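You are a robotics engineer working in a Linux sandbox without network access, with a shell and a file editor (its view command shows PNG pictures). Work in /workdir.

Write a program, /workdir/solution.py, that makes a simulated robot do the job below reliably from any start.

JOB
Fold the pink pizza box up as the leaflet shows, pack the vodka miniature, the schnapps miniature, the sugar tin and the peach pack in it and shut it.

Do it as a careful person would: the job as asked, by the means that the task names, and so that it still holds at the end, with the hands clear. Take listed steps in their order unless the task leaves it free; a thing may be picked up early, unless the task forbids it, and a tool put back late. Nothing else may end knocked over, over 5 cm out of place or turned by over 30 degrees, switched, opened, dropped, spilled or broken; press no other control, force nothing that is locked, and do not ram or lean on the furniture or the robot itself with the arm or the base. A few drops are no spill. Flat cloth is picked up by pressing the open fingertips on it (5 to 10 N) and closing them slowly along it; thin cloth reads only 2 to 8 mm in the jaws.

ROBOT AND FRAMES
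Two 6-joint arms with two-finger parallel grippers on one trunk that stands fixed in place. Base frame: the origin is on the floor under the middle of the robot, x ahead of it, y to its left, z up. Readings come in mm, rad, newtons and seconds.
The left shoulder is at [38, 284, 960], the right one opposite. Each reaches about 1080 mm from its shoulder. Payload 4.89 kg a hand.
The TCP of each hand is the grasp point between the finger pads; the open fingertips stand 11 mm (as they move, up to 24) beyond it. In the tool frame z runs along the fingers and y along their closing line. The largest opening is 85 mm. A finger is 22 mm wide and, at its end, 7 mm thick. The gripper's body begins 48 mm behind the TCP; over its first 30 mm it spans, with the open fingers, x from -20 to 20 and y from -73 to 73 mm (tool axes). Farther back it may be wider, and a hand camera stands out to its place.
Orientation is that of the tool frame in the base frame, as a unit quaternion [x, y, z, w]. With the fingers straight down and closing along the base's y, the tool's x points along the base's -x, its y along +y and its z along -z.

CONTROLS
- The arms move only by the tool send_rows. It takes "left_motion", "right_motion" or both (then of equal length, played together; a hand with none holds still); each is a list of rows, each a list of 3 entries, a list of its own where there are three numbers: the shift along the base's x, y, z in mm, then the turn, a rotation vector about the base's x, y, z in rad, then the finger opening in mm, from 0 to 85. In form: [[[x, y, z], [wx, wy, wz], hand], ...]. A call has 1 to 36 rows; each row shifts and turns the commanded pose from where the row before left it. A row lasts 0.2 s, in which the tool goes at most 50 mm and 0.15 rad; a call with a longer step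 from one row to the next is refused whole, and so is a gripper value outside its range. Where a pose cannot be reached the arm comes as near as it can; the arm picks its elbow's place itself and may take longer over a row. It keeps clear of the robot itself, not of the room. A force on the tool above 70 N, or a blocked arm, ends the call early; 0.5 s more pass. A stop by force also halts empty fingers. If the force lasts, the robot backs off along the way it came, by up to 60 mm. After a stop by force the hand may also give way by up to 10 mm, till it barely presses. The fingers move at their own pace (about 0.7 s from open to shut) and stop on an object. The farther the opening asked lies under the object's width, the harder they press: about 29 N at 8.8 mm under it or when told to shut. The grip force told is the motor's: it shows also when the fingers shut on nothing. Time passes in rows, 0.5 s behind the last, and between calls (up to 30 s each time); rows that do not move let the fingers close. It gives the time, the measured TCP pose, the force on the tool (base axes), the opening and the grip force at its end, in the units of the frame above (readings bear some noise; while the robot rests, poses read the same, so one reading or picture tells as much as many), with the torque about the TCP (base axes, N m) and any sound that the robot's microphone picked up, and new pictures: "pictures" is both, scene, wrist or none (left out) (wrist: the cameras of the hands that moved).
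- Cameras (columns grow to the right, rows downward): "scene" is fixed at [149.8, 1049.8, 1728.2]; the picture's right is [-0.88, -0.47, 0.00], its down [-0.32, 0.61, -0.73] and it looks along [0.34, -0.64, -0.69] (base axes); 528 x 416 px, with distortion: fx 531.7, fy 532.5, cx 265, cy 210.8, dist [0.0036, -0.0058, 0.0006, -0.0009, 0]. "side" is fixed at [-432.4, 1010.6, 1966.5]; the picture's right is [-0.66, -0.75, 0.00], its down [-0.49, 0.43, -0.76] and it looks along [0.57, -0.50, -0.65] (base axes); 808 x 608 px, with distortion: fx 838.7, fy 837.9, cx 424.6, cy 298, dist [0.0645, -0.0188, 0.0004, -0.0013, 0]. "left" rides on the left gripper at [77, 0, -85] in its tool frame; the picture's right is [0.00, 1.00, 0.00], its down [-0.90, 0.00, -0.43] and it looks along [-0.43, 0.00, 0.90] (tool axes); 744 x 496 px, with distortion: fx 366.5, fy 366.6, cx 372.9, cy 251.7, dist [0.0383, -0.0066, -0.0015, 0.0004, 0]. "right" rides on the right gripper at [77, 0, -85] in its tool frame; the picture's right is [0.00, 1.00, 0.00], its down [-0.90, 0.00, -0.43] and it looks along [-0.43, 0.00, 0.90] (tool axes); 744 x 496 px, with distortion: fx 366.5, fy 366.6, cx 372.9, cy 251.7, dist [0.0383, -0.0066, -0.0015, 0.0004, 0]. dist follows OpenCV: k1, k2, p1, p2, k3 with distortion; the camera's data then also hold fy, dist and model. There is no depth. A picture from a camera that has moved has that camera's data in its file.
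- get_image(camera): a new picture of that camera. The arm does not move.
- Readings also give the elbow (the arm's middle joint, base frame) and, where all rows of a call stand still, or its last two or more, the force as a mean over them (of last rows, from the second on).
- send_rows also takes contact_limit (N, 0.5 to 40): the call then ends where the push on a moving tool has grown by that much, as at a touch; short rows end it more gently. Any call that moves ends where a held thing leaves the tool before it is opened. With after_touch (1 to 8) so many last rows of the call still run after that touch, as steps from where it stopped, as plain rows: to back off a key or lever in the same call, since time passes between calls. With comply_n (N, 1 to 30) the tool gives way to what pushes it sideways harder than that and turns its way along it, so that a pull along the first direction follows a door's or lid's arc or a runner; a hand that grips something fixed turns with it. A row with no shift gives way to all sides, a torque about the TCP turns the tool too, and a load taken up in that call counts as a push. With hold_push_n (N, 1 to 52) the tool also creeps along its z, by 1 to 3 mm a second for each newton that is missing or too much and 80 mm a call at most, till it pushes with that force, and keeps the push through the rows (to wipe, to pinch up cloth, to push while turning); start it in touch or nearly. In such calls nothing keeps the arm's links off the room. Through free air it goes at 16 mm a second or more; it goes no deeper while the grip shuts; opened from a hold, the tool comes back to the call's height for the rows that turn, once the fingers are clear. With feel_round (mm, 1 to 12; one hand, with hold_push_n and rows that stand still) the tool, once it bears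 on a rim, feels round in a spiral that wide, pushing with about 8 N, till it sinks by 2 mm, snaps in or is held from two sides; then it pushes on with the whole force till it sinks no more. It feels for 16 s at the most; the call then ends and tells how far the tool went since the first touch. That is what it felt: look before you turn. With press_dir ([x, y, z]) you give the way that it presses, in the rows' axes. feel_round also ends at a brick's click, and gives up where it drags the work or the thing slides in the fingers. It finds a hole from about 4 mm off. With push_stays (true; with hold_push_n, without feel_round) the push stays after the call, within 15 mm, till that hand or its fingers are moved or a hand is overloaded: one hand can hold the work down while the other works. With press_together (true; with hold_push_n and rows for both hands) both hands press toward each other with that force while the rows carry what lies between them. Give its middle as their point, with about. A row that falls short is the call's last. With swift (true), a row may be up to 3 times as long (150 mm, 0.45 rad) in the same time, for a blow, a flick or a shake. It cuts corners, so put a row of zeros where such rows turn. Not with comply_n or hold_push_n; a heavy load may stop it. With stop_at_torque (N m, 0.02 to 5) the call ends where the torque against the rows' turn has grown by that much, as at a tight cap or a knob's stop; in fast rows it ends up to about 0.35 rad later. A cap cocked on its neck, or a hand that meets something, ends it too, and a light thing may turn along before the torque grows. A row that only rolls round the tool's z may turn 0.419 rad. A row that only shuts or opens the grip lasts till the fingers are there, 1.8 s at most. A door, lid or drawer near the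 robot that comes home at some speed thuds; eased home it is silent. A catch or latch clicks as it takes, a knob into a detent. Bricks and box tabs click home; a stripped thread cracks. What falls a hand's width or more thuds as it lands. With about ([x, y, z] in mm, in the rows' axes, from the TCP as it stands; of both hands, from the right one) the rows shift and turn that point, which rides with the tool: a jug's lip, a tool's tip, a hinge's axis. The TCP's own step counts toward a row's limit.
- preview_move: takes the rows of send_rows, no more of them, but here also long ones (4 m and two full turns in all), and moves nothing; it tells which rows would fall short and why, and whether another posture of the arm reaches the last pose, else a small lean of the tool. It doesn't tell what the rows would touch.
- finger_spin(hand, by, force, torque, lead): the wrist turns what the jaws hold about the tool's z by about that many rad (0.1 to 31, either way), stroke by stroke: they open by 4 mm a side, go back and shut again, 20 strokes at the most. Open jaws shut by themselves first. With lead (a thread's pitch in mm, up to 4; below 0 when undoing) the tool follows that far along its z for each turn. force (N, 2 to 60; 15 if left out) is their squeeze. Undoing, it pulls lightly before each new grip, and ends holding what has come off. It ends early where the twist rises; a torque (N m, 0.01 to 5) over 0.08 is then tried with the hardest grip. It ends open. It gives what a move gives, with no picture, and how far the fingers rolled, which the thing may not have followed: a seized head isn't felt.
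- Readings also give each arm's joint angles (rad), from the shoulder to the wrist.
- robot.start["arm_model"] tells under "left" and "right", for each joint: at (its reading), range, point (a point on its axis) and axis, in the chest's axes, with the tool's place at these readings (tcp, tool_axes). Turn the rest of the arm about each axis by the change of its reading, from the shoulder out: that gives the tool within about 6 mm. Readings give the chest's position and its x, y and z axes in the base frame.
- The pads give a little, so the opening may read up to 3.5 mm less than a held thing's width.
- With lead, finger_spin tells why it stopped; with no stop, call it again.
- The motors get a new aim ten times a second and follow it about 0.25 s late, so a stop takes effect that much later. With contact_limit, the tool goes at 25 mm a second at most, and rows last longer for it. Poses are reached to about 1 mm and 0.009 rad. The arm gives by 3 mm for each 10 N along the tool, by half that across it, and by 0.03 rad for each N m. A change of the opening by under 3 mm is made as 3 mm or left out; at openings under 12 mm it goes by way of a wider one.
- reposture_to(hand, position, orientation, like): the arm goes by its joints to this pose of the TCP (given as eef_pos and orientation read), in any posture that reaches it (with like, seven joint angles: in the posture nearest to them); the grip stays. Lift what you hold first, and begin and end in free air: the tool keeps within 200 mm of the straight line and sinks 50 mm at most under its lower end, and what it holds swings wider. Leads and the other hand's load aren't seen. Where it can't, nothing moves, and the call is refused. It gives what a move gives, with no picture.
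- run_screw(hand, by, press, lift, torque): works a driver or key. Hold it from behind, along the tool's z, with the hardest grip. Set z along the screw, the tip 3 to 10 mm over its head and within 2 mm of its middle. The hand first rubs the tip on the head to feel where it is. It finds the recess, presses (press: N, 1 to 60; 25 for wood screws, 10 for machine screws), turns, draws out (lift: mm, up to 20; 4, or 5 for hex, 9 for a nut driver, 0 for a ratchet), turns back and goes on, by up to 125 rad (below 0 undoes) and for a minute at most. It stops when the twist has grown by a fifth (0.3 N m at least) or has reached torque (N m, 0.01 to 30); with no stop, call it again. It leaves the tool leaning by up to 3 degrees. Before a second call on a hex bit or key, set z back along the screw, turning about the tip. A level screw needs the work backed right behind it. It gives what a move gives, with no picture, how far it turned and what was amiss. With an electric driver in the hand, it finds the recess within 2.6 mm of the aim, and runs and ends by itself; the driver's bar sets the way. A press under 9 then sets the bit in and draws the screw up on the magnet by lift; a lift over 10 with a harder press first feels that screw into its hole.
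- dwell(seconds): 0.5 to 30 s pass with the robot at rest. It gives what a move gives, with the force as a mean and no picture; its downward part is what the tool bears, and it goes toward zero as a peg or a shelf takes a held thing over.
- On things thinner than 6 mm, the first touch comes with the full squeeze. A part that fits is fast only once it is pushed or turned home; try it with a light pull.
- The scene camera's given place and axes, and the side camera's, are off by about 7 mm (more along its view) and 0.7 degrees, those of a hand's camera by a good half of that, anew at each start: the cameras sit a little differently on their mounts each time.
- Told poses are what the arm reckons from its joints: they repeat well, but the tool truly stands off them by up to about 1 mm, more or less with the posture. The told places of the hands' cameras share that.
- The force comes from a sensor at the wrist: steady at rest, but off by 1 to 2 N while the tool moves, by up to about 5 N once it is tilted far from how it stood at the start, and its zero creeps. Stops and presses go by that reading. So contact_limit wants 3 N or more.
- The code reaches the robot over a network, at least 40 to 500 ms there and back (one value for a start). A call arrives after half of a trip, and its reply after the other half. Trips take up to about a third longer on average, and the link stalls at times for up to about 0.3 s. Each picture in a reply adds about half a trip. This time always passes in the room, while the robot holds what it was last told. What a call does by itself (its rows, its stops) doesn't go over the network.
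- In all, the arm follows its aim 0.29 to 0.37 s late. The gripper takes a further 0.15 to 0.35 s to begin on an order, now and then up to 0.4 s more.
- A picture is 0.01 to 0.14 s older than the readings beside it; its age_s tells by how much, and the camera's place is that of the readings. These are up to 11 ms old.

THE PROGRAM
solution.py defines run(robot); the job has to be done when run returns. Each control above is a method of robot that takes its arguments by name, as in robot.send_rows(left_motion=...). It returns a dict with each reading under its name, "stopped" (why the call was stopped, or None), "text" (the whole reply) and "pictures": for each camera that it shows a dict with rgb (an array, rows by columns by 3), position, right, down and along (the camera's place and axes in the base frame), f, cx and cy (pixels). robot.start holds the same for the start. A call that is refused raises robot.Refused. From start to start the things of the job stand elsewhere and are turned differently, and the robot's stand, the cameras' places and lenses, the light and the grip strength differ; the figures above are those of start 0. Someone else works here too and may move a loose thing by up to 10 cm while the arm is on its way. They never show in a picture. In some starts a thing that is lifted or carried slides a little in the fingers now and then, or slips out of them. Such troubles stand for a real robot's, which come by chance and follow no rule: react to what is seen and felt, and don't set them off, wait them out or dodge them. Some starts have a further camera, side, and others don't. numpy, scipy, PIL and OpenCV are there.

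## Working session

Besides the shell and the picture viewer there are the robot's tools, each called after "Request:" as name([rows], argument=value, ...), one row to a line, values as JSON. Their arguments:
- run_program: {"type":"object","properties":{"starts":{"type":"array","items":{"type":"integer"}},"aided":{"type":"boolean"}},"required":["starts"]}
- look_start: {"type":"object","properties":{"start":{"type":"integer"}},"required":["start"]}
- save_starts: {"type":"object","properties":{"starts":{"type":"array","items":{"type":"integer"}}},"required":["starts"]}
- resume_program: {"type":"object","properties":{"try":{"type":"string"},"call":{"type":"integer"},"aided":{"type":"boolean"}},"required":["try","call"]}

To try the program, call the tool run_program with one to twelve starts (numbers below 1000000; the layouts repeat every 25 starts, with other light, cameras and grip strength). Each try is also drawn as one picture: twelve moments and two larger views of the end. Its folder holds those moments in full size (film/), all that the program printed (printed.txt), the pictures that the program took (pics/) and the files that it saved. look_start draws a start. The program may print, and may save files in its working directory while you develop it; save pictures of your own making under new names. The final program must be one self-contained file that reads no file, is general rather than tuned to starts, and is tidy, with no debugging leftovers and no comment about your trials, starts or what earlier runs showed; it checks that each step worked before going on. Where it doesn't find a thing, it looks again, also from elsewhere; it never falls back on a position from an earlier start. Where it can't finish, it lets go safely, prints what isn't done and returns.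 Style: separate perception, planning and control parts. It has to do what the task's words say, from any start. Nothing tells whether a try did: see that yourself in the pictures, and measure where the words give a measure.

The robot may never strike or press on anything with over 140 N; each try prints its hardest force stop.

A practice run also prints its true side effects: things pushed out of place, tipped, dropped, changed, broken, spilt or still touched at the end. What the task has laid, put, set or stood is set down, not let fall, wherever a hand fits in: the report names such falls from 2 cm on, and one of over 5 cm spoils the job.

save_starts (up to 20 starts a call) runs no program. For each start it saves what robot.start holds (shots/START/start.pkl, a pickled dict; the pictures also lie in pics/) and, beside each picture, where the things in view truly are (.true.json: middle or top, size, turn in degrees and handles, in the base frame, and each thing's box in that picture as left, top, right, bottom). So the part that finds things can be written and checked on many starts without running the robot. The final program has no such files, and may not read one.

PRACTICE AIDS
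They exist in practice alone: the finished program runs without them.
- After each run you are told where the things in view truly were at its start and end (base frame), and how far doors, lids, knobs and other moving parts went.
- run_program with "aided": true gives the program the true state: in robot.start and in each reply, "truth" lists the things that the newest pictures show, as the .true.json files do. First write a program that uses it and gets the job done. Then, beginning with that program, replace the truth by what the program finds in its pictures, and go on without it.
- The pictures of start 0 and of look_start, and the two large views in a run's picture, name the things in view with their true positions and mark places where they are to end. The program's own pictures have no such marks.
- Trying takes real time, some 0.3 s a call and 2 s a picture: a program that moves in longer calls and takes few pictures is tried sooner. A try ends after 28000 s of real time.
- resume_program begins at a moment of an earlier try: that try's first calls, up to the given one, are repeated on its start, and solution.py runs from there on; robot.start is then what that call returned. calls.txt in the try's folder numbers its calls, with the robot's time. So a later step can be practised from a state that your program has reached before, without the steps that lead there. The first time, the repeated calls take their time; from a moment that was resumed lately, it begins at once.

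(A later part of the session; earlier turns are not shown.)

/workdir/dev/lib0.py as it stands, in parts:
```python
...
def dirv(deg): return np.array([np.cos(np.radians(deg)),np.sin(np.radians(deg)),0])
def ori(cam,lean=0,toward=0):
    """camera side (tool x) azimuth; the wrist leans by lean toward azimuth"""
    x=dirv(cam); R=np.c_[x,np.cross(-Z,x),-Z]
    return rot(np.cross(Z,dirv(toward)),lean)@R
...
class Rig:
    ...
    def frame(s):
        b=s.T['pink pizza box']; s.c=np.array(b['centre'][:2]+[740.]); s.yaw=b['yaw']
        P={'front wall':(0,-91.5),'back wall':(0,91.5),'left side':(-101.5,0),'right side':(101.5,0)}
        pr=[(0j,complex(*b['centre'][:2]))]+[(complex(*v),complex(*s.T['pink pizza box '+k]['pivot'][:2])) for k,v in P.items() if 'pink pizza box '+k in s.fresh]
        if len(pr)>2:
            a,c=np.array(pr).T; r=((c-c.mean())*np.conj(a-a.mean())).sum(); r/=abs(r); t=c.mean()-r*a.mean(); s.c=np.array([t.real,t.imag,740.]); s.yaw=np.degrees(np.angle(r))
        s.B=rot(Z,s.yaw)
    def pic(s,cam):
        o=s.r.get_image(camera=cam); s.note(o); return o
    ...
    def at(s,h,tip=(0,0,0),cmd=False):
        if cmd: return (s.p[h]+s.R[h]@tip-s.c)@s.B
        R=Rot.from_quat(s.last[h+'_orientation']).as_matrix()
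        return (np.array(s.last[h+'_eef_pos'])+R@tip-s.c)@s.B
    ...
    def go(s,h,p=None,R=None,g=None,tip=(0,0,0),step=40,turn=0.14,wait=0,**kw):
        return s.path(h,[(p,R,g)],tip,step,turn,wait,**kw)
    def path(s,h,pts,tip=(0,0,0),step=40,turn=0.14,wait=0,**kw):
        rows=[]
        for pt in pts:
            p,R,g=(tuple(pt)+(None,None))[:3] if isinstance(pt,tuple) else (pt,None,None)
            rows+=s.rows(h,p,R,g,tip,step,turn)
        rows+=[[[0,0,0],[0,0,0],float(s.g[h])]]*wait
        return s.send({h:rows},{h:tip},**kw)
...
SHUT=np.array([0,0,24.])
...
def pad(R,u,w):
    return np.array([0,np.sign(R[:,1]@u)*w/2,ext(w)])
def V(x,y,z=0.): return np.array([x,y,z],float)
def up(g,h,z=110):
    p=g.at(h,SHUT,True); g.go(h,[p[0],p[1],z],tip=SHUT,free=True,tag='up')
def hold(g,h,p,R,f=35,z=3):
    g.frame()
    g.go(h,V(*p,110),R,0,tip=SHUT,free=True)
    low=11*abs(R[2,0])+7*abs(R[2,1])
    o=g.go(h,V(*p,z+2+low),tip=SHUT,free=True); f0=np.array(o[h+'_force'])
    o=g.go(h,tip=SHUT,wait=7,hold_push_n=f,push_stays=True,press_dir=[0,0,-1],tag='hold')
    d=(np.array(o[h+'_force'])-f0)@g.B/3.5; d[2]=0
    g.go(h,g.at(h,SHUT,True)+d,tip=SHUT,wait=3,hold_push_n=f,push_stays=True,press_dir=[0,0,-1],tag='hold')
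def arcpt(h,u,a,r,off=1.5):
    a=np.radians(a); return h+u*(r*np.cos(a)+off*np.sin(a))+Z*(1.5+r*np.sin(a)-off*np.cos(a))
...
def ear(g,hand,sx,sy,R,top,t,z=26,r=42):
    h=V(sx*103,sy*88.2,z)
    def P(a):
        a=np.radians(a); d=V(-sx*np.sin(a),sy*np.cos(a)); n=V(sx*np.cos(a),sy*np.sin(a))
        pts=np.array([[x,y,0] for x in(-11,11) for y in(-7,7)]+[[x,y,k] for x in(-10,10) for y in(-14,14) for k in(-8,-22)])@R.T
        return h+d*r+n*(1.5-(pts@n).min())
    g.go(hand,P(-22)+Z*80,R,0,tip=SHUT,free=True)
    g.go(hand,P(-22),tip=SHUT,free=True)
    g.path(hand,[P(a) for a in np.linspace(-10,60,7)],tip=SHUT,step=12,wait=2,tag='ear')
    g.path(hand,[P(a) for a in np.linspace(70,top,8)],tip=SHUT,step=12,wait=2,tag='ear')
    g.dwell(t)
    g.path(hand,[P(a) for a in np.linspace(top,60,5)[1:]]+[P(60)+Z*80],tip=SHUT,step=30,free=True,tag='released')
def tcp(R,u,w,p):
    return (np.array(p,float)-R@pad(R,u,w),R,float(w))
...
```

Request:
run_program(starts=[0], aided=true)

```text
start 0: the program ran to its end; ended at 160 s after 66 calls; force stops 0; side effects: kit box is still touched; picture: runs/017_start0/film.png
truly, at the start (base frame, mm): pink pizza box middle [626.0, 184.0, 741.0], turned 46.0 degrees; vodka miniature middle [709.0, -117.0, 750.0], turned 136.0 degrees; pink pizza box inside top [625.0, 185.0, 743.0], turned 46.0 degrees; schnapps miniature middle [769.0, -263.0, 750.0], turned 128.0 degrees; sugar tin middle [922.0, -61.0, 750.0], turned -158.0 degrees; peach pack middle [816.0, -144.0, 750.0], turned 95.0 degrees; pink pizza box front wall middle [709.0, 102.0, 741.0], turned to -0.0 degrees (shut 90.0, open 0.0); pink pizza box right side middle [715.0, 274.0, 741.0], turned to 0.0 degrees (shut 90.0, open 0.0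); pink pizza box wall top middle [729.0, 83.0, 741.0], turned to -0.0 degrees (shut 90.0, open 0.0); pink pizza box right front ear middle [798.0, 191.0, 741.0], turned to -0.0 degrees (shut 90.0, open 0.0); pink pizza box inner wall middle [749.0, 64.0, 741.0], turned to 0.0 degrees (shut 90.0, open 0.0); pink pizza box back wall middle [543.0, 265.0, 741.0], turned to -0.0 degrees (shut 90.0, open 0.0); pink pizza box left side middle [538.0, 94.0, 741.0], turned to 0.0 degrees (shut 90.0, open 0.0); pink pizza box right back ear middle [632.0, 355.0, 741.0], turned to 0.0 degrees (shut 90.0, open 0.0); pink pizza box left front ear middle [622.0, 12.0, 741.0], turned to -0.0 degrees (shut 90.0, open 0.0); leaflet middle [906.0, 353.0, 873.0], turned -60.0 degrees
truly, at the end (base frame, mm): pink pizza box middle [612.0, 196.0, 741.0], turned 39.0 degrees; vodka miniature middle [709.0, -117.0, 750.0], turned 136.0 degrees; pink pizza box inside top [611.0, 197.0, 743.0], turned 39.0 degrees; schnapps miniature middle [769.0, -263.0, 750.0], turned 128.0 degrees; sugar tin middle [922.0, -61.0, 750.0], turned -158.0 degrees; peach pack middle [816.0, -144.0, 750.0], turned 95.0 degrees; pink pizza box back wall middle [539.0, 286.0, 742.0], turned to 0.2 degrees (shut 90.0, open 0.0); pink pizza box left front ear middle [612.0, 85.0, 764.0], turned to 94.0 degrees (shut 90.0, open 0.0); pink pizza box right front ear middle [729.0, 172.0, 769.0], turned to 82.9 degrees (shut 90.0, open 0.0); pink pizza box front wall middle [685.0, 106.0, 742.0], turned to 0.1 degrees (shut 90.0, open 0.0); pink pizza box right side middle [693.0, 262.0, 766.0], turned to 83.4 degrees (shut 90.0, open 0.0); pink pizza box left side middle [535.0, 133.0, 766.0], turned to 94.3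 degrees (shut 90.0, open 0.0); pink pizza box right back ear middle [631.0, 357.0, 764.0], turned to -26.7 degrees (shut 90.0, open 0.0); pink pizza box wall top middle [703.0, 84.0, 743.0], turned to 23.7 degrees (shut 90.0, open 0.0); pink pizza box left back ear middle [453.0, 212.0, 767.0], turned to -29.5 degrees (shut 90.0, open 0.0); pink pizza box inner wall middle [718.0, 65.0, 755.0], turned to 1.2 degrees (shut 90.0, open 0.0)
truly, parts that move: pink pizza box front wall turns from 90 (shut) to 0 (open) degrees: -0 at the start, -0 to 6.8 on the way, 0.1 at the end; pink pizza box right side turns from 90 (shut) to 0 (open) degrees: 0 at the start, 0 to 153.4 on the way, 83.4 at the end; pink pizza box wall top turns from 90 (shut) to 0 (open) degrees: -0 at the start, -0 to 23.7 on the way, 23.7 at the end; pink pizza box right front ear turns from 90 (shut) to 0 (open) degrees: -0 at the start, -54.1 to 140.4 on the way, 82.9 at the end; pink pizza box inner wall turns from 90 (shut) to 0 (open) degrees: 0 at the start, 0 to 14.7 on the way, 1.2 at the end; pink pizza box back wall turns from 90 (shut) to 0 (open) degrees: -0 at the start, -0 to 0.2 on the way, 0.2 at the end; pink pizza box left side turns from 90 (shut) to 0 (open) degrees: 0 at the start, 0 to 153.6 on the way, 94.3 at the end; pink pizza box right back ear turns from 90 (shut) to 0 (open) degrees: 0 at the start, -54 to 0 on the way, -26.7 at the end
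-0.3  0.1  0.2] box [-0. -0.  1.] -1 t0 LS=91.4 RS=83.4 LFE=-29.5 RFE=83.0 LBE=-29.5 RBE=-26.8
52 t=123.9 ear R [ -76.8 -124.6   26.2] e[-1.3  0.   0.2] g0.0 FL [-1.  -0.7 35.5] FR [-1.5 -0.8 -0.2] box [1. 0. 1.] -1 t0 LS=92.4 RS=83.4 LFE=52.9 RFE=83.0 LBE=-29.5 RBE=-26.8
53 t=126.6 ear R [-64.8 -74.5  26. ] e[-2.9 -8.8  0. ] g0.0 FL [ 2.8 12.8 34.8] FR [ -8.1 -23.2   0.7] box [-1. 20.  1.] -7 t0 LS=94.0 RS=83.4 LFE=94.0 RFE=82.9 LBE=-29.5 RBE=-26.8
54 t=135.1 dwell FL [ 4.1 13.7 34.7] FR [ -7.2 -20.2   0.3] box [-1. 20.  1.] -7 t0 LS=94.4 RS=83.4 LFE=94.1 RFE=82.9 LBE=-29.5 RBE=-26.8
55 t=138.1 released R [ -75.4 -124.5  105.6] e[-0.1  0.1 -0.3] g0.0 FL [ 1.3 10.2 35.6] FR [-0.1 -0.1 -0.1] box [-1. 20.  1.] -7 t0 LS=94.3 RS=83.4 LFE=94.0 RFE=82.9 LBE=-29.5 RBE=-26.8
58 t=141.8 ! R [  -0.5 -199.5    1.3] e[0. 0. 0.] g85.2 FL [ 0.9 11.1 35.3] FR [ 0.3 -0.5  0.9] box [ 0. -0.  1.] -0 t0 LS=94.3 RS=83.4 LFE=94.0 RFE=82.9 LBE=-29.5 RBE=-26.8
59 t=143.5 ! R [  -0.6 -195.2    1.2] e[0. 0. 0.] g85.2 FL [ 0.5  9.1 35.6] FR [-1.7 -1.6  1.4] box [-0. -1.  1.] -0 t0 LS=94.3 RS=83.4 LFE=94.0 RFE=82.9 LBE=-29.5 RBE=-26.8
60 t=147.6 first R [   0.4 -180.8   43. ] e[0. 0. 0.] g85.5 FL [ 0.6 10.4 35.7] FR [-3.3 -7.4  1.7] box [-0. -1.  1.] -0 t0 LS=94.3 RS=83.4 LFE=94.0 RFE=82.9 LBE=-29.5 RBE=-26.8 FW=6.8 WT=20.5 IW=14.7
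61 t=149.9 raise R [ -0.4 -99.6  91.7] e[-0.4  5.3 -2.2] g85.2 FL [ 0.5  8.6 35.7] FR [ 0.1  0.7 -0.9] box [ 0. -0.  1.] -0 t0 LS=94.3 RS=83.4 LFE=94.0 RFE=82.9 LBE=-29.5 RBE=-26.8 WT=23.7 IW=1.2
62 t=153.2 raise R [ -0.5 -95.2 110.3] e[-0.5  5.2 -2.4] g19.5 FL [ 0.2  8.3 35.5] FR [-0.3 -0.2 -0.5] box [ 0. -0.  1.] -0 t0 LS=94.3 RS=83.4 LFE=94.0 RFE=82.9 LBE=-29.5 RBE=-26.8 WT=23.7 IW=1.2
63 t=154.7 raise R [ -0.4 -80.2 112.3] e[-0.4  4.9 -2. ] g19.5 FL [ 0.6  8.3 35.1] FR [-0.2 -0.1 -0.6] box [ 0. -0.  1.] -0 t0 LS=94.3 RS=83.4 LFE=94.0 RFE=82.9 LBE=-29.5 RBE=-26.8 WT=23.7 IW=1.2
64 t=156.6 roll R [ -0.2 -60.9 108. ] e[-0.2  5.2 -2.1] g19.5 FL [ 0.4  7.9 35.6] FR [ 0.  -0.1 -0.6] box [ 0. -0.  1.] -0 t0 LS=94.3 RS=83.4 LFE=94.0 RFE=82.9 LBE=-29.5 RBE=-26.8 WT=23.7 IW=1.2
65 t=158.5 roll R [ -0.2 -44.9  94.2] e[-0.2  5.5 -2.4] g19.5 FL [ 0.2  7.3 35.6] FR [-0.2 -0.5 -0.2] box [ 0. -0.  1.] -0 t0 LS=94.3 RS=83.4 LFE=94.0 RFE=82.9 LBE=-29.5 RBE=-26.8 WT=23.7 IW=1.2
66 t=160.4 roll R [ -0.1 -38.7  78.1] e[-0.1  5.7 -2.3] g19.5 FL [ 0.4  7.1 35.3] FR [-0.1  0.2  0. ] box [ 0. -0.  1.] -0 t0 LS=94.3 RS=83.4 LFE=94.0 RFE=82.9 LBE=-29.5 RBE=-26.7 WT=23.7 IW=1.2
```

```bash
cd /workdir; cut -c1-230 runs/017_start0/printed.txt | head -40
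```

```text
3 t=6.1 hold L [70.4 -0.   4.5] e[0. 0. 0.] g0.0 FL [-6.7  5.7 39.9] FR [-0.1  0.   0.1] box [0. 0. 1.] -1 t0 
4 t=7.6 hold L [70.4 -0.   4.6] e[0. 0. 0.] g0.0 FL [-1.3  1.1 40.5] FR [-0.1  0.1 -0.1] box [0. 0. 1.] -1 t0 
7 t=15.2 ! R [-154.7   -0.4    1.4] e[0. 0. 0.] g85.2 FL [-1.3  1.2 40.7] FR [ 0.1 -0.2  1.8] box [-0.  0.  1.] -1 t0 
8 t=17.1 ! R [-149.6   -0.5    1.2] e[0. 0. 0.] g85.2 FL [-1.   0.7 40.1] FR [-2.3 -0.2  1.6] box [-0.  0.  1.] -1 t0 
9 t=20.1 first R [-144.7    0.1   18.2] e[0. 0. 0.] g85.5 FL [ 1.6  0.6 39.1] FR [-13.4  -1.2  -0.7] box [1. 0. 1.] -1 t0 LS=20.4
10 t=21.6 down R [-151.2   -0.1    2.8] e[ 0.1 -0.  -0.3] g85.2 FL [ 1.3  0.6 40.1] FR [-0.1  0.1  0.3] box [1. 0. 1.] -1 t0 LS=4.0
11 t=23.0 ! R [-147.9   -0.1    2.3] e[0. 0. 0.] g85.2 FL [ 1.3  0.3 39.7] FR [-2.1  0.3  0. ] box [1. 0. 1.] -1 t0 LS=4.2
12 t=25.9 second R [-134.9   -0.1   33.1] e[-2.4 -0.1 -1. ] g85.5 FL [ 1.8  0.6 39.7] FR [-7.1 -0.5 -0.4] box [1. 0. 1.] -1 t0 LS=44.5
13 t=29.3 raise R [-94.5  -0.1  65. ] e[-0.7 -0.1 -0.1] g24.3 FL [ 2.   0.4 39.6] FR [-3.5  0.5  0.5] box [1. 0. 1.] -1 t0 LS=84.7
14 t=32.0 over R [-55.7  -0.3  48.2] e[-1.9 -0.3  6.4] g25.5 FL [ 2.6  0.2 39. ] FR [-11.7   0.2  14.6] box [1. 0. 1.] -1 t0 LS=147.2 LFE=-27.9 LBE=-27.8
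15 t=36.0 dwell FL [ 2.7  0.1 39.2] FR [-6.  -0.   8.5] box [ 2. -1.  1.] -1 t0 LS=152.8 LFE=-51.7 LBE=-51.6
16 t=40.1 dwell FL [ 2.4  0.1 39.3] FR [-5.2  0.3  7.6] box [ 2. -1.  1.] -1 t0 LS=153.4 LFE=-54.4 LBE=-54.4
17 t=44.2 dwell FL [ 2.2  0.1 39.2] FR [-5.   0.3  7.3] box [ 2. -1.  1.] -1 t0 LS=153.6 LFE=-55.4 LBE=-55.3
18 t=46.7 released R [-100.6   -0.6  135.3] e[ 0.3 -0.4 -0.4] g23.7 FL [ 2.4  0.3 39.2] FR [-0.5 -0.2  0.2] box [ 2. -1.  1.] -1 t0 LS=91.5 LFE=-29.6 LBE=-29.6
19 t=48.0 up L [67.8  1.8 91.7] e[-0.4 -0.1  0. ] g0.0 FL [ 0.1 -0.4 -0.5] FR [ 0.2  0.1 -0.1] box [1. 0. 2.] -1 t0 LS=91.5 LFE=-29.6 LBE=-29.6
23 t=56.6 hold R [-54.5  -0.3   7.9] e[0. 0. 0.] g0.0 FL [-0.  -0.4  0.3] FR [-9.3  1.7 40.3] box [0. 1. 1.] -0 t0 LS=91.5 LFE=-29.6 LBE=-29.6
24 t=58.1 hold R [-54.6  -0.3   7.9] e[0. 0. 0.] g0.0 FL [-0.2 -0.2  0.6] FR [-1.4  0.1 40.2] box [ 1. -0.  1.] -0 t0 LS=91.5 LFE=-29.6 LBE=-29.6
27 t=63.2 ! L [155.7   0.1   0.8] e[0. 0. 0.] g85.2 FL [ 0.2 -0.5  1.7] FR [-1.3  0.  40.1] box [ 1. -0.  1.] -0 t0 LS=91.5 LFE=-29.6 LBE=-29.6
28 t=64.9 ! L [150.1  -0.    0.7] e[0. 0. 0.] g85.2 FL [-0.4  0.3  2.4] FR [-1.2 -0.1 40.3] box [ 1. -0.  1.] -0 t0 LS=91.5 LFE=-29.6 LBE=-29.6
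29 t=68.0 first L [145.    0.3  20.4] e[0. 0. 0.] g85.5 FL [13.7  0.4  0.8] FR [-3.3  0.1 40.2] box [-1.  0.  1.] -0 t0 LS=91.5 RS=23.7 LFE=-29.6 LBE=-29.6
30 t=69.5 down L [151.6  -0.4   0.6] e[-0.1 -0.1 -0. ] g85.5 FL [ 0.1 -0.3  3.5] FR [-2.3  0.2 40. ] box [-1.  0.  1.] -0 t0 LS=91.5 RS=5.8 LFE=-29.6 LBE=-29.6
31 t=70.9 ! L [149.7  -0.4   0.5] e[0. 0. 0.] g85.2 FL [-0.4  0.3  2.7] FR [-2.3 -0.1 40.1] box [-1.  0.  1.] -0 t0 LS=91.5 RS=5.8 LFE=-29.6 LBE=-29.6
32 t=73.8 second L [135.9   0.1  31. ] e[ 1.6  0.1 -2.5] g85.2 FL [ 6.2 -1.  -0.9] FR [-3.3  0.2 40.5] box [-1.  0.  1.] -0 t0 LS=91.5 RS=45.1 LFE=-29.6 LBE=-29.6
33 t=77.0 raise L [96.7  0.4 63.4] e[ 1.   0.4 -1.1] g24.3 FL [ 4.7 -0.2  0.6] FR [-3.   0.2 40.5] box [-1.  0.  1.] -0 t0 LS=91.4 RS=84.0 LFE=-29.6 LBE=-29.6
34 t=79.7 over L [59.  -0.  47.6] e[ 3.3 -0.   6.4] g24.9 FL [ 6.1  2.6 17.4] FR [-2.1  0.1 40.1] box [-1.  0.  1.] -0 t0 LS=91.4 RS=146.0 LFE=-29.6 RFE=-24.6 LBE=-29.6 RBE=-24.5
35 t=83.8 dwell FL [ 3.8  2.4 11.5] FR [-2.6  0.2 40.1] box [-1.  0.  1.] -0 t0 LS=91.4 RS=152.0 LFE=-29.6 RFE=-48.5 LBE=-29.5 RBE=-48.5
36 t=87.8 dwell FL [ 2.9  1.7 10.2] FR [-2.8  0.2 40.1] box [-1.  0.  1.] -0 t0 LS=91.4 RS=153.4 LFE=-29.5 RFE=-54.1 LBE=-29.5 RBE=-54.0
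37 t=90.3 released L [101.7   0.8 133.4] e[-0.1 -0.1  0. ] g23.7 FL [-0.5 -0.5 -0.2] FR [-3.   0.  40.3] box [-1.  0.  1.] -0 t0 LS=91.4 RS=90.1 LFE=-29.5 RFE=-26.8 LBE=-29.5 RBE=-26.8
40 t=95.8 ear L [  76.3 -125.5   26.8] e[ 0.6 -0.6  0.8] g0.0 FL [ 3.6 -1.4  0.2] FR [-2.7  0.2 40.1] box [-1.  0.  1.] -0 t0 LS=91.4 RS=92.5 LFE=-29.5 RFE=51.0 LBE=-29.5 RBE=-26.8
41 t=98.5 ear L [ 66.5 -62.9  25.8] e[ 0.4 -0.1 -0.2] g0.0 FL [-0.6 -1.5  0.8] FR [-2.5  0.2 40.6] box [-1.  0.  1.] -0 t0 LS=91.4 RS=84.0 LFE=-29.5 RFE=140.4 LBE=-29.5 RBE=-26.8
42 t=107.0 dwell FL [-0.4 -1.6  0.5] FR [-2.3  0.4 40.2] box [-0.  1.  1.] -0 t0 LS=91.4 RS=84.0 LFE=-29.5 RFE=140.3 LBE=-29.5 RBE=-26.8
43 t=109.1 released L [  75.7 -124.5  106.4] e[-0.   0.3  0.3] g0.0 FL [0.1 0.2 0.5] FR [-2.1  0.1 40. ] box [-0.  1.  1.] -0 t0 LS=91.4 RS=83.4 LFE=-29.5 RFE=83.0 LBE=-29.5 RBE=-26.8
44 t=110.4 up R [-58.1   1.   88.2] e[-1.1 -0.4 -0.3] g0.0 FL [-0.3  0.3 -0.2] FR [ 0.   0.7 -0.6] box [-2.  0.  2.] -0 t0 LS=91.4 RS=83.4 LFE=-29.5 RFE=83.0 LBE=-29.5 RBE=-26.8
48 t=117.6 hold L [10.6 59.1  7. ] e[0. 0. 0.] g0.0 FL [-4.   2.2 34. ] FR [-0.4  0.1  0. ] box [-0. -0.  1.] -1 t0 LS=91.4 RS=83.4 LFE=-29.5 RFE=83.0 LBE=-29.5 RBE=-26.8
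49 t=119.0 hold L [10.6 59.1  7. ] e[0. 0. 0.] g0.0 FL [-0.9 -1.5 35.2] FR [-0.3  0.1  0.2] box [-0. -0.  1.] -1 t0 LS=91.4 RS=83.4 LFE=-29.5 RFE=83.0 LBE=-29.5 RBE=-26.8
52 t=123.9 ear R [ -76.8 -124.6   26.2] e[-1.3  0.   0.2] g0.0 FL [-1.  -0.7 35.5] FR [-1.5 -0.8 -0.2] box [1. 0. 1.] -1 t0 LS=92.4 RS=83.4 LFE=52.9 RFE=83.0 LBE=-29.5 RBE=-26.8
53 t=126.6 ear R [-64.8 -74.5  26. ] e[-2.9 -8.8  0. ] g0.0 FL [ 2.8 12.8 34.8] FR [ -8.1 -23.2   0.7] box [-1. 20.  1.] -7 t0 LS=94.0 RS=83.4 LFE=94.0 RFE=82.9 LBE=-29.5 RBE=-26.8
54 t=135.1 dwell FL [ 4.1 13.7 34.7] FR [ -7.2 -20.2   0.3] box [-1. 20.  1.] -7 t0 LS=94.4 RS=83.4 LFE=94.1 RFE=82.9 LBE=-29.5 RBE=-26.8
55 t=138.1 released R [ -75.4 -124.5  105.6] e[-0.1  0.1 -0.3] g0.0 FL [ 1.3 10.2 35.6] FR [-0.1 -0.1 -0.1] box [-1. 20.  1.] -7 t0 LS=94.3 RS=83.4 LFE=94.0 RFE=82.9 LBE=-29.5 RBE=-26.8
58 t=141.8 ! R [  -0.5 -199.5    1.3] e[0. 0. 0.] g85.2 FL [ 0.9 11.1 35.3] FR [ 0.3 -0.5  0.9] box [ 0. -0.  1.] -0 t0 LS=94.3 RS=83.4 LFE=94.0 RFE=82.9 LBE=-29.5 RBE=-26.8
```

```bash
cd /workdir/dev; python3 - <<'EOF'
s=open('lib0.py').read()
s=s.replace("""        return h+d*r+n*(1.5-(pts@n).min())""","""        return h+d*r+n*(1.5-(pts@n).min())+Z*np.interp(np.degrees(a),[30,85],[-3,3])""")
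s=s.replace("""    g.go(hand,P(-22)+Z*80,R,0,tip=SHUT,free=True)
    g.go(hand,P(-22),tip=SHUT,free=True)
    g.path(hand,[P(a) for a in np.linspace(-10,60,7)],tip=SHUT,step=12,wait=2,tag='ear')
    g.path(hand,[P(a) for a in np.linspace(70,top,8)],tip=SHUT,step=12,wait=2,tag='ear')""","""    g.go(hand,P(-45)+Z*80,R,0,tip=SHUT,free=True)
    g.go(hand,P(-45),tip=SHUT,free=True)
    g.path(hand,[P(a) for a in np.linspace(-30,85,10)],tip=SHUT,step=12,wait=1,tag='ear')
    g.path(hand,[P(a) for a in np.linspace(95,top,5)],tip=SHUT,step=12,wait=1,tag='ear')""")
s+='''
def square(g,hand,sx,R):
    e=11*abs(R[0,0])+12*abs(R[0,1])
    g.path(hand,[(V(sx*(120+e),-70,70),R,0),V(sx*(120+e),-70,40)],tip=SHUT,free=True)
    g.path(hand,[V(sx*(101+e),-70,40)],tip=SHUT,step=6,tag='square')
    g.path(hand,[V(sx*(112+e),-70,42),V(sx*(112+e),-70,100)],tip=SHUT,free=True,tag='squared')
'''
open('lib0.py','w').write(s)
EOF
cat lib0.py > ../solution.py; cat >> ../solution.py <<'EOF'
def run(robot):
    g=Rig(robot)
    square(g,'left',1,ori(90,5,45))
    up(g,'right'); g.go('right',[-120,-130,130],ori(180,10,180),tip=SHUT,free=True)
    hold(g,'left',(0,45),ori(90,25,90),f=35)
    ear(g,'right',-1,-1,ori(180,10,180),145,8)
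    square(g,'right',-1,ori(180,5,180))
    hand='right'; az=270; cam=180; L=54; w=85
    g.frame()
    u=dirv(az); R=ori(cam,3,az); tip=pad(R,u,w); h=V(0,-141)
    g.go(hand,h+u*(L+5)+Z*90,R,w,tip=tip,free=True)
    g.go(hand,h+u*(L+5)+Z*4,tip=tip,free=True)
    g.go(hand,h+u*(L+5)-Z*3,tip=tip,step=2,contact_limit=3)
    z=g.at(hand,tip)[2]; h=h+Z*(z-0.8)
    g.go(hand,arcpt(h,u,0,L-8),tip=tip,step=2,contact_limit=5)
    h=h+u*((g.at(hand,tip)-h)@u-L)
    g.path(hand,[arcpt(h,u,0,L)]*4+[arcpt(h,u,a,L) for a in np.linspace(0,42,10)[1:]],tip=tip,hold_push_n=15,press_dir=list(map(float,-g.B@u)),tag='first')
    g.path(hand,[arcpt(h,u,30,L+4),arcpt(h,u,15,L+9),arcpt(h,u,8,L+10)],tip=tip,step=8,tag='down',free=True)
    R=ori(cam,38,az)
    g.go(hand,h+u*(L+6)+Z*6,R,tip=tip,free=True,tag='ramp',pictures='wrist')
    g.go(hand,h+u*(L-12)+Z*6,R,tip=tip,step=5,tag='under')
    h=V(0,-91.5,0)
    for a0,a1,t0,t1 in ((6,20,38,38),(24,40,38,30),(44,60,28,15)):
        g.path('right',[tcp(ori(180,t,270),u,85,arcpt(h,u,a,83)) for a,t in zip(np.linspace(a0,a1,5),np.linspace(t0,t1,5))],step=12,wait=1,tag='raise')
    g.path('right',[tcp(ori(180,t,270),u,w,arcpt(h,u,a,86)) for a,t,w in zip(np.linspace(62,80,8),np.linspace(15,5,8),np.linspace(80,20,8))],step=12,wait=3,tag='raise',pictures='wrist')
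    R=ori(180,5,270)
    g.path('right',[tcp(R,u,20,arcpt(h,u,90,88))],step=8,wait=2,tag='raise')
    h2=V(0,-90,49.2)
    for a0,a1 in((95,120),(125,150),(155,175)):
        g.path('right',[tcp(R,u,20,arcpt(h2,u,a,38,off=4.5-3*(a-90)/90)) for a in np.linspace(a0,a1,4)],step=8,wait=2,tag='roll',pictures='wrist' if a1==175 else None)
EOF
```

```text
(no output)
```

Request:
resume_program(try="runs/017_start0", call=43, aided=true)

```text
start 0: the program ran to its end; ended at 178 s after 34 calls; force stops 0; side effects: kit box is still touched; picture: runs/018_start0/film.png
truly, at the start (base frame, mm): pink pizza box middle [626.0, 184.0, 741.0], turned 46.0 degrees; vodka miniature middle [709.0, -117.0, 750.0], turned 136.0 degrees; pink pizza box inside top [625.0, 185.0, 743.0], turned 46.0 degrees; schnapps miniature middle [769.0, -263.0, 750.0], turned 128.0 degrees; sugar tin middle [922.0, -61.0, 750.0], turned -158.0 degrees; peach pack middle [816.0, -144.0, 750.0], turned 95.0 degrees; pink pizza box front wall middle [709.0, 102.0, 741.0], turned to -0.0 degrees (shut 90.0, open 0.0); pink pizza box right side middle [715.0, 274.0, 741.0], turned to 0.0 degrees (shut 90.0, open 0.0); pink pizza box wall top middle [729.0, 83.0, 741.0], turned to -0.0 degrees (shut 90.0, open 0.0); pink pizza box right front ear middle [798.0, 191.0, 741.0], turned to -0.0 degrees (shut 90.0, open 0.0); pink pizza box inner wall middle [749.0, 64.0, 741.0], turned to 0.0 degrees (shut 90.0, open 0.0); pink pizza box back wall middle [543.0, 265.0, 741.0], turned to -0.0 degrees (shut 90.0, open 0.0); pink pizza box left side middle [538.0, 94.0, 741.0], turned to 0.0 degrees (shut 90.0, open 0.0); pink pizza box right back ear middle [632.0, 355.0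, 741.0], turned to 0.0 degrees (shut 90.0, open 0.0); pink pizza box left front ear middle [622.0, 12.0, 741.0], turned to -0.0 degrees (shut 90.0, open 0.0); leaflet middle [906.0, 353.0, 873.0], turned -60.0 degrees
truly, at the end (base frame, mm): pink pizza box middle [625.0, 186.0, 741.0], turned 45.0 degrees; vodka miniature middle [709.0, -117.0, 750.0], turned 136.0 degrees; pink pizza box inside top [624.0, 187.0, 743.0], turned 45.0 degrees; schnapps miniature middle [769.0, -263.0, 750.0], turned 128.0 degrees; sugar tin middle [922.0, -61.0, 750.0], turned -158.0 degrees; peach pack middle [816.0, -144.0, 750.0], turned 95.0 degrees; pink pizza box back wall middle [543.0, 267.0, 742.0], turned to 0.0 degrees (shut 90.0, open 0.0); pink pizza box left front ear middle [640.0, 70.0, 765.0], turned to 83.0 degrees (shut 90.0, open 0.0); pink pizza box right front ear middle [741.0, 172.0, 766.0], turned to 83.0 degrees (shut 90.0, open 0.0); pink pizza box front wall middle [708.0, 104.0, 742.0], turned to 0.0 degrees (shut 90.0, open 0.0); pink pizza box left side middle [554.0, 114.0, 766.0], turned to 91.0 degrees (shut 90.0, open 0.0); pink pizza box right side middle [697.0, 257.0, 766.0], turned to 90.4 degrees (shut 90.0, open 0.0); pink pizza box wall top middle [728.0, 84.0, 742.0], turned to -0.1 degrees (shut 90.0, open 0.0); pink pizza box left back ear middle [465.0, 183.0, 766.0], turned to -29.5 degrees (shut 90.0, open 0.0); pink pizza box right back ear middle [625.0, 346.0, 766.0], turned to -26.7 degrees (shut 90.0, open 0.0); pink pizza box inner wall middle [747.0, 65.0, 742.0], turned to 0.0 degrees (shut 90.0, open 0.0)
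truly, parts that move: pink pizza box front wall turns from 90 (shut) to 0 (open) degrees: -0 at the start, -0 to 8.1 on the way, 0 at the end; pink pizza box right side turns from 90 (shut) to 0 (open) degrees: 0 at the start, 0 to 153.4 on the way, 90.4 at the end; pink pizza box wall top turns from 90 (shut) to 0 (open) degrees: -0 at the start, -0.1 to 14.9 on the way, -0.1 at the end; pink pizza box right front ear turns from 90 (shut) to 0 (open) degrees: -0 at the start, -54.1 to 140.4 on the way, 83 at the end; pink pizza box inner wall turns from 90 (shut) to 0 (open) degrees: 0 at the start, 0 to 14.2 on the way, 0 at the end; pink pizza box back wall turns from 90 (shut) to 0 (open) degrees: -0 at the start, -0 to -0 on the way, 0 at the end; pink pizza box left side turns from 90 (shut) to 0 (open) degrees: 0 at the start, 0 to 153.6 on the way, 91 at the end; pink pizza box right back ear turns from 90 (shut) to 0 (open) degrees: 0 at the start, -54 to 0 on the way, -26.7 at the end
 -199.9    1.3] e[0. 0. 0.] g85.2 FL [ 0.2 -1.8 35.7] FR [ 0.6 -0.1  1. ] box [0. 0. 1.] -0 t0 LS=91.8 RS=90.4 LFE=83.0 RFE=83.0 LBE=-29.5 RBE=-26.8
22 t=153.6 ! R [  -0.4 -194.9    1.5] e[0. 0. 0.] g85.2 FL [ 0.7 -2.  35.3] FR [-1.6 -1.1  1.2] box [0. 0. 1.] -0 t0 LS=91.8 RS=90.4 LFE=83.0 RFE=83.0 LBE=-29.5 RBE=-26.8
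23 t=156.8 first R [  -0.3 -181.8   39.1] e[0. 0. 0.] g85.5 FL [ 0.5  3.  36.6] FR [ -2.5 -11.2   2.3] box [0. 2. 1.] -0 t0 LS=91.2 RS=90.4 LFE=83.0 RFE=83.0 LBE=-29.5 RBE=-26.8 FW=8.1 WT=14.9 IW=14.2
24 t=158.7 down R [   1.1 -199.4    6.8] e[ 0.3  0.2 -0.6] g85.2 FL [ 0.4  2.8 36.7] FR [-0.1  0.1  0.1] box [0. 2. 1.] -0 t0 LS=91.1 RS=90.4 LFE=83.0 RFE=83.0 LBE=-29.5 RBE=-26.8 IW=0.6
25 t=160.4 ramp R [   0.9 -200.7    6.8] e[0.7 0.2 0.1] g85.2 FL [ 0.6  3.8 36.8] FR [ 0.   2.3 -2.4] box [0. 2. 1.] -0 t0 LS=91.1 RS=90.4 LFE=83.0 RFE=83.0 LBE=-29.5 RBE=-26.8 IW=0.6
26 t=162.0 under R [   0.5 -183.2    7.3] e[ 0.5 -0.4  0.7] g85.2 FL [ 0.2  2.  36.1] FR [0.8 0.2 0.6] box [0. 2. 1.] -0 t0 LS=91.1 RS=90.4 LFE=83.0 RFE=83.0 LBE=-29.5 RBE=-26.8
27 t=163.9 raise R [  -0.4 -142.7   62.8] e[-0.4  0.3 -0.2] g85.2 FL [ 0.4  2.1 36.4] FR [ 0.2  2.3 -2.4] box [0. 2. 1.] -0 t0 LS=91.0 RS=90.4 LFE=83.0 RFE=83.0 LBE=-29.5 RBE=-26.7
28 t=165.8 raise R [  -0.1 -124.5   84.1] e[-0.1  0.1 -0. ] g85.2 FL [ 0.3  2.1 35.9] FR [ 0.2  1.8 -1.7] box [0. 2. 1.] -0 t0 LS=91.0 RS=90.4 LFE=83.0 RFE=83.0 LBE=-29.5 RBE=-26.7
29 t=167.6 raise R [ -0.5 -95.9  93.8] e[-0.5  0.1 -0. ] g85.2 FL [ 0.3  1.4 35.7] FR [ 0.1  0.7 -0.7] box [0. 2. 1.] -0 t0 LS=91.0 RS=90.4 LFE=83.0 RFE=83.0 LBE=-29.5 RBE=-26.7
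30 t=170.5 raise R [  -0.8 -100.1  111. ] e[-0.8 -0.   0.3] g20.4 FL [ 0.1  2.2 36.9] FR [ 0.1  0.2 -0.6] box [0. 2. 1.] -0 t0 LS=91.0 RS=90.4 LFE=83.0 RFE=83.0 LBE=-29.5 RBE=-26.7
31 t=172.1 raise R [ -0.2 -84.7 114.2] e[-0.2  0.4 -0.1] g20.4 FL [ 0.2  2.3 36.2] FR [-0.1 -0.2 -0.5] box [0. 2. 1.] -0 t0 LS=91.0 RS=90.4 LFE=83.0 RFE=83.0 LBE=-29.5 RBE=-26.7
32 t=174.0 roll R [ -0.7 -66.5 109.8] e[-0.7 -0.3 -0.3] g20.4 FL [ 0.4  2.3 36.1] FR [-0.1 -0.1 -0.2] box [0. 2. 1.] -0 t0 LS=91.0 RS=90.4 LFE=83.0 RFE=83.0 LBE=-29.5 RBE=-26.7
33 t=175.8 roll R [ -0.4 -50.7  96.7] e[-0.4 -0.2  0.1] g20.4 FL [ 0.4  2.  36.1] FR [-0.3 -0.1 -0.1] box [0. 2. 1.] -0 t0 LS=91.0 RS=90.4 LFE=83.0 RFE=83.0 LBE=-29.5 RBE=-26.7
34 t=177.7 roll R [ -0.3 -44.2  80.3] e[-0.3  0.2 -0.1] g20.4 FL [ 0.4  2.2 36.1] FR [-0.1 -0.1  0.1] box [0. 2. 1.] -0 t0 LS=91.0 RS=90.4 LFE=83.0 RFE=83.0 LBE=-29.5 RBE=-26.7
```

```bash
cd /workdir/dev; grep -E "ear|square" ../runs/018_start0/printed.txt | cut -c1-220; cat lib0.py > ../solution.py; cat >> ../solution.py <<'EOF'
def run(robot):
    g=Rig(robot)
    hand='right'; az=270; cam=180; L=54; w=85
    g.frame()
    u=dirv(az); R=ori(cam,3,az); tip=pad(R,u,w); h=g.at(hand,tip)-u*L-Z*0.8
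    g.path(hand,[arcpt(h,u,0,L)]*4+[(arcpt(h,u,a,L),ori(cam,3+0.6*a,az)) for a in np.linspace(0,42,10)[1:]],tip=tip,hold_push_n=15,press_dir=list(map(float,-g.B@u)),tag='first')
    p=g.at(hand,tip)
    for d in range(5,31,5):
        g.go(hand,p-u*d,tip=tip,step=2.5,tag='in')
    h=V(0,-91.5,0)
    for a0,a1,t0,t1 in ((36,48,28,25),(50,62,25,15)):
        g.path('right',[tcp(ori(180,t,270),u,85,arcpt(h,u,a,np.interp(a,[36,62],[73,82]))) for a,t in zip(np.linspace(a0,a1,4),np.linspace(t0,t1,4))],step=12,wait=1,tag='raise')
    g.path('right',[tcp(ori(180,t,270),u,w,arcpt(h,u,a,86)) for a,t,w in zip(np.linspace(62,80,8),np.linspace(15,5,8),np.linspace(80,20,8))],step=12,wait=3,tag='raise')
    R=ori(180,5,270)
    g.path('right',[tcp(R,u,20,arcpt(h,u,90,88))],step=8,wait=2,tag='raise')
    h2=V(0,-90,49.2)
    for a0,a1 in((95,120),(125,150),(155,175)):
        g.path('right',[tcp(R,u,20,arcpt(h2,u,a,38,off=4.5-3*(a-90)/90)) for a in np.linspace(a0,a1,4)],step=8,wait=2,tag='roll',pictures='wrist' if a1==175 else None)
EOF
```

```text
2 t=112.7 square L [113.3 -70.   39.9] e[ 0.3  0.  -0.1] g0.0 FL [ 2.1  0.5 -0.2] FR [-1.9  0.2 40. ] box [0. 0. 1.] -0 t0 LS=91.4 RS=92.0 LFE=-29.5 RFE=83.0 LBE=-29.5 RBE=-26.8
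3 t=114.0 squared L [124.2 -69.6  99.8] e[ 0.1  0.3 -0.1] g0.0 FL [ 0.4 -0.4 -0.2] FR [-2.4  0.2 40.1] box [0. 0. 1.] -0 t0 LS=91.4 RS=90.5 LFE=-29.5 RFE=83.0 LBE=-29.5 RBE=-26.8?
12 t=130.8 ear R [ -62.9 -108.    28.9] e[-0.3 -0.  -0.1] g0.0 FL [-1.5 -1.5 33.6] FR [-0.4 -0.8 -0.3] box [-0. -0.  1.] -0 t0 LS=91.9 RS=90.4 LFE=83.1 RFE=83.0 LBE=-29.5 RBE=-26.8
13 t=132.7 ear R [-61.7 -66.1  28.9] e[ 0.3 -0.4 -0.1] g0.0 FL [-1.6 -1.2 33.5] FR [ 0.5 -0.4  0.4] box [-0. -0.  1.] -0 t0 LS=88.4 RS=90.4 LFE=140.2 RFE=83.0 LBE=-29.5 RBE=-26.8
17 t=146.4 square R [-112.5  -69.9   39.6] e[-0.5  0.1 -0.4] g0.0 FL [-1.5 -1.  33.4] FR [-1.5 -0.3  0.1] box [0. 0. 1.] -0 t0 LS=92.0 RS=90.4 LFE=83.0 RFE=83.0 LBE=-29.5 RBE=-26.8
18 t=147.7 squared R [-122.9  -70.7  100.2] e[-0.2 -0.5  0.2] g0.0 FL [-1.3 -1.  33.1] FR [-0.4  0.1 -0.3] box [0. 0. 1.] -0 t0 LS=91.8 RS=90.4 LFE=83.0 RFE=83.0 LBE=-29.5 RBE=-26.8
```

Request:
resume_program(try="runs/018_start0", call=65, aided=true)

```text
start 0: the program ran to its end; ended at 178 s after 14 calls; force stops 0; side effects: kit box is still touched; kit box inner is still touched; picture: runs/019_start0/film.png
truly, at the start (base frame, mm): pink pizza box middle [626.0, 184.0, 741.0], turned 46.0 degrees; vodka miniature middle [709.0, -117.0, 750.0], turned 136.0 degrees; pink pizza box inside top [625.0, 185.0, 743.0], turned 46.0 degrees; schnapps miniature middle [769.0, -263.0, 750.0], turned 128.0 degrees; sugar tin middle [922.0, -61.0, 750.0], turned -158.0 degrees; peach pack middle [816.0, -144.0, 750.0], turned 95.0 degrees; pink pizza box front wall middle [709.0, 102.0, 741.0], turned to -0.0 degrees (shut 90.0, open 0.0); pink pizza box right side middle [715.0, 274.0, 741.0], turned to 0.0 degrees (shut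 90.0, open 0.0); pink pizza box wall top middle [729.0, 83.0, 741.0], turned to -0.0 degrees (shut 90.0, open 0.0); pink pizza box right front ear middle [798.0, 191.0, 741.0], turned to -0.0 degrees (shut 90.0, open 0.0); pink pizza box inner wall middle [749.0, 64.0, 741.0], turned to 0.0 degrees (shut 90.0, open 0.0); pink pizza box back wall middle [543.0, 265.0, 741.0], turned to -0.0 degrees (shut 90.0, open 0.0); pink pizza box left side middle [538.0, 94.0, 741.0], turned to 0.0 degrees (shut 90.0, open 0.0); pink pizza box right back ear middle [632.0, 355.0, 741.0], turned to 0.0 degrees (shut 90.0, open 0.0); pink pizza box left front ear middle [622.0, 12.0, 741.0], turned to -0.0 degrees (shut 90.0, open 0.0); leaflet middle [906.0, 353.0, 873.0], turned -60.0 degrees
truly, at the end (base frame, mm): pink pizza box middle [625.0, 186.0, 741.0], turned 45.0 degrees; vodka miniature middle [709.0, -117.0, 750.0], turned 136.0 degrees; pink pizza box inside top [624.0, 187.0, 743.0], turned 45.0 degrees; schnapps miniature middle [769.0, -263.0, 750.0], turned 128.0 degrees; sugar tin middle [922.0, -61.0, 750.0], turned -158.0 degrees; pink pizza box inner wall middle [668.0, 143.0, 792.0], turned to 20.9 degrees (shut 90.0, open 0.0); pink pizza box wall top middle [687.0, 124.0, 792.0], turned to 70.7 degrees (shut 90.0, open 0.0); pink pizza box back wall middle [543.0, 268.0, 742.0], turned to 0.0 degrees (shut 90.0, open 0.0); pink pizza box front wall middle [690.0, 121.0, 766.0], turned to 90.6 degrees (shut 90.0, open 0.0); pink pizza box right front ear middle [738.0, 177.0, 767.0], turned to 93.8 degrees (shut 90.0, open 0.0); pink pizza box left side middle [553.0, 113.0, 766.0], turned to 88.1 degrees (shut 90.0, open 0.0); pink pizza box right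 side middle [698.0, 258.0, 766.0], turned to 87.3 degrees (shut 90.0, open 0.0); pink pizza box left back ear middle [464.0, 183.0, 765.0], turned to -29.5 degrees (shut 90.0, open 0.0); pink pizza box right back ear middle [626.0, 347.0, 765.0], turned to -26.7 degrees (shut 90.0, open 0.0); pink pizza box lid middle [464.0, 346.0, 742.0], turned to -0.0 degrees (shut 90.0, open 0.0); pink pizza box left lid wing middle [380.0, 266.0, 742.0], turned to 0.0 degrees (shut 90.0, open 0.0)
truly, parts that move: pink pizza box front wall turns from 90 (shut) to 0 (open) degrees: -0 at the start, -0 to 90.6 on the way, 90.6 at the end; pink pizza box right side turns from 90 (shut) to 0 (open) degrees: 0 at the start, 0 to 92 on the way, 87.3 at the end; pink pizza box wall top turns from 90 (shut) to 0 (open) degrees: -0 at the start, -0 to 70.7 on the way, 70.7 at the end; pink pizza box right front ear turns from 90 (shut) to 0 (open) degrees: -0 at the start, -0 to 93.8 on the way, 93.8 at the end; pink pizza box inner wall turns from 90 (shut) to 0 (open) degrees: 0 at the start, 0 to 20.9 on the way, 20.9 at the end; pink pizza box back wall turns from 90 (shut) to 0 (open) degrees: -0 at the start, -0 to -0 on the way, 0 at the end; pink pizza box left side turns from 90 (shut) to 0 (open) degrees: 0 at the start, 0 to 92 on the way, 88.1 at the end; pink pizza box right back ear turns from 90 (shut) to 0 (open) degrees: 0 at the start, -26.8 to 0 on the way, -26.7 at the end
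1.  1.  1.] -0 t0 LS=91.7 RS=90.4 LFE=83.0 RFE=83.0 LBE=-29.5 RBE=-26.8 WT=34.1 IW=16.4
3 t=159.4 in R [  -0.1 -170.8   45. ] e[ 0.  -2.5  4.6] g85.5 FL [-0.3  3.3 36.1] FR [ -3.1 -12.6  10.9] box [-1.  1.  1.] -0 t0 LS=91.7 RS=90.4 LFE=83.0 RFE=83.0 LBE=-29.5 RBE=-26.8 WT=37.6 IW=17.9
4 t=160.5 in R [  -0.1 -158.7   37.4] e[ 0.1  4.6 -2.9] g85.2 FL [ 0.  2. 35.] FR [ 0.2 -0.6 -1.5] box [0. 2. 1.] -0 t0 LS=91.1 RS=90.4 LFE=83.0 RFE=83.0 LBE=-29.5 RBE=-26.8 FW=7.9 WT=36.9 IW=16.7
5 t=161.8 in R [   0.2 -153.9   37.2] e[ 0.3  4.4 -3.2] g85.2 FL [-0.5  3.5 36.6] FR [-0.5 -3.6 -1.4] box [0. 2. 1.] -0 t0 LS=90.8 RS=90.4 LFE=83.0 RFE=83.0 LBE=-29.5 RBE=-26.8 FW=11.9 WT=36.6 IW=16.3
6 t=163.1 in R [   0.2 -149.5   38.1] e[ 0.4  3.8 -2.3] g85.5 FL [-0.6  3.  36.5] FR [ 0.4 -5.1 -0.5] box [0. 2. 1.] -0 t0 LS=90.7 RS=90.4 LFE=83.0 RFE=83.0 LBE=-29.5 RBE=-26.8 FW=12.8 WT=41.9 IW=17.5
7 t=164.4 in R [   0.3 -145.3   38.3] e[ 0.4  3.  -2.1] g85.5 FL [-0.6  3.4 37. ] FR [ 0.3 -5.8  0.8] box [0. 2. 1.] -0 t0 LS=90.7 RS=90.4 LFE=83.0 RFE=83.0 LBE=-29.5 RBE=-26.7 FW=12.9 WT=48.9 IW=19.1
8 t=166.1 raise R [  -0.3 -105.    82.1] e[-0.3  5.2 -3.3] g85.2 FL [-0.3  3.  36.4] FR [-1.3 -1.5 -2.7] box [0. 2. 1.] -0 t0 LS=88.9 RS=88.6 LFE=83.6 RFE=83.1 LBE=-29.5 RBE=-26.7 FW=31.5 WT=36.9 IW=14.1
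9 t=167.8 raise R [  0.1 -87.5  91.8] e[ 0.1  5.5 -2.6] g85.2 FL [-0.3  3.  36.6] FR [ 1.1 -1.6 -1. ] box [0. 2. 1.] -0 t0 LS=87.9 RS=87.5 LFE=84.7 RFE=84.3 LBE=-29.5 RBE=-26.7 FW=45.0 WT=35.6 IW=13.5
10 t=170.7 raise R [  0.3 -94.7 108.4] e[ 0.3  5.4 -2.3] g20.1 FL [-0.8  2.9 36.5] FR [-1.  -1.7  0.7] box [0. 2. 1.] -0 t0 LS=87.1 RS=86.5 LFE=86.4 RFE=86.1 LBE=-29.5 RBE=-26.7 FW=61.2 WT=36.0 IW=14.3
11 t=172.1 raise R [  0.6 -79.3 111.7] e[ 0.6  5.8 -2.6] g20.1 FL [-0.3  2.8 36.3] FR [-0.4 -1.8  0. ] box [0. 2. 1.] -0 t0 LS=87.0 RS=86.4 LFE=87.5 RFE=87.3 LBE=-29.5 RBE=-26.7 FW=71.0 WT=35.8 IW=14.1
12 t=174.0 roll R [  0.6 -60.3 108.2] e[ 0.6  5.8 -1.9] g19.5 FL [-0.3  2.8 36. ] FR [ 0.6 -0.9  2.3] box [0. 2. 1.] -0 t0 LS=87.0 RS=86.4 LFE=88.9 RFE=88.8 LBE=-29.5 RBE=-26.7 FW=83.4 WT=37.1 IW=14.2
13 t=175.9 roll R [  0.  -44.9  94.9] e[ 0.   5.6 -1.7] g20.1 FL [-0.5  2.8 36.4] FR [-0.1 -1.9  3.2] box [0. 2. 1.] -0 t0 LS=87.3 RS=86.4 LFE=90.8 RFE=91.9 LBE=-29.5 RBE=-26.7 FW=90.6 WT=48.0 IW=19.3
14 t=177.8 roll R [  0.1 -38.5  78.7] e[ 0.1  6.  -1.7] g20.1 FL [-0.3  2.8 36.3] FR [-0.4 -2.   3.7] box [0. 2. 1.] -0 t0 LS=88.1 RS=87.3 LFE=90.8? RFE=93.8 LBE=-29.5 RBE=-26.7 FW=90.6 WT=70.7 IW=20.9
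```

```bash
cd /workdir/dev; head -2 ../runs/019_start0/printed.txt | cut -c1-220; cat lib0.py > ../solution.py; cat >> ../solution.py <<'EOF'
def run(robot):
    g=Rig(robot)
    hand='right'; g.p[hand]=g.p[hand]+g.B@V(0,0.6,-1.8)
    R=ori(180,5,270)
    g.path(hand,[tcp(R,Y,20,V(0,-48,55))],step=6,tag='slide')
    R=ori(180)
    g.path(hand,[tcp(R,Y,w,V(0,-48,54)) for w in np.linspace(20,50,8)],step=6,wait=2,tag='open')
    def P(a,r=37):
        a=np.radians(a); y=-85+r*np.cos(a)+1.5*np.sin(a); z=50.7-r*np.sin(a)+1.5*np.cos(a)
        return tcp(R,Y,y+94,V(0,y,z))
    for a0,a1 in((10,25),(30,45),(50,60),(65,70),(75,80)):
        g.path(hand,[P(a,np.interp(a,[10,80],[37,30])) for a in np.linspace(a0,a1,3)],step=6,wait=2,tag=f'roll{a1}')
    g.go(hand,g=9,wait=3,tag='pinch')
    g.go(hand,g=0,wait=3,tag='pinch')
    g.go(hand,g=30,wait=3,tag='open')
    up(g,hand,130); g.pic('right')
EOF
```

```text
1 t=156.8 first R [  -0.2 -178.3   40.4] e[0. 0. 0.] g85.5 FL [-0.3  3.  36.5] FR [ 0.2 -8.7  2.4] box [-1.  1.  1.] -0 t0 LS=91.7 RS=90.4 LFE=83.0 RFE=83.0 LBE=-29.5 RBE=-26.8 FW=2.2 WT=26.5 IW=16.1
2 t=158.1 in R [  -0.1 -174.3   42.2] e[ 0.1 -1.   1.8] g85.5 FL [-0.3  2.6 36.2] FR [ -0.3 -10.3   5.3] box [-1.  1.  1.] -0 t0 LS=91.7 RS=90.4 LFE=83.0 RFE=83.0 LBE=-29.5 RBE=-26.8 WT=34.1 IW=16.4
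```

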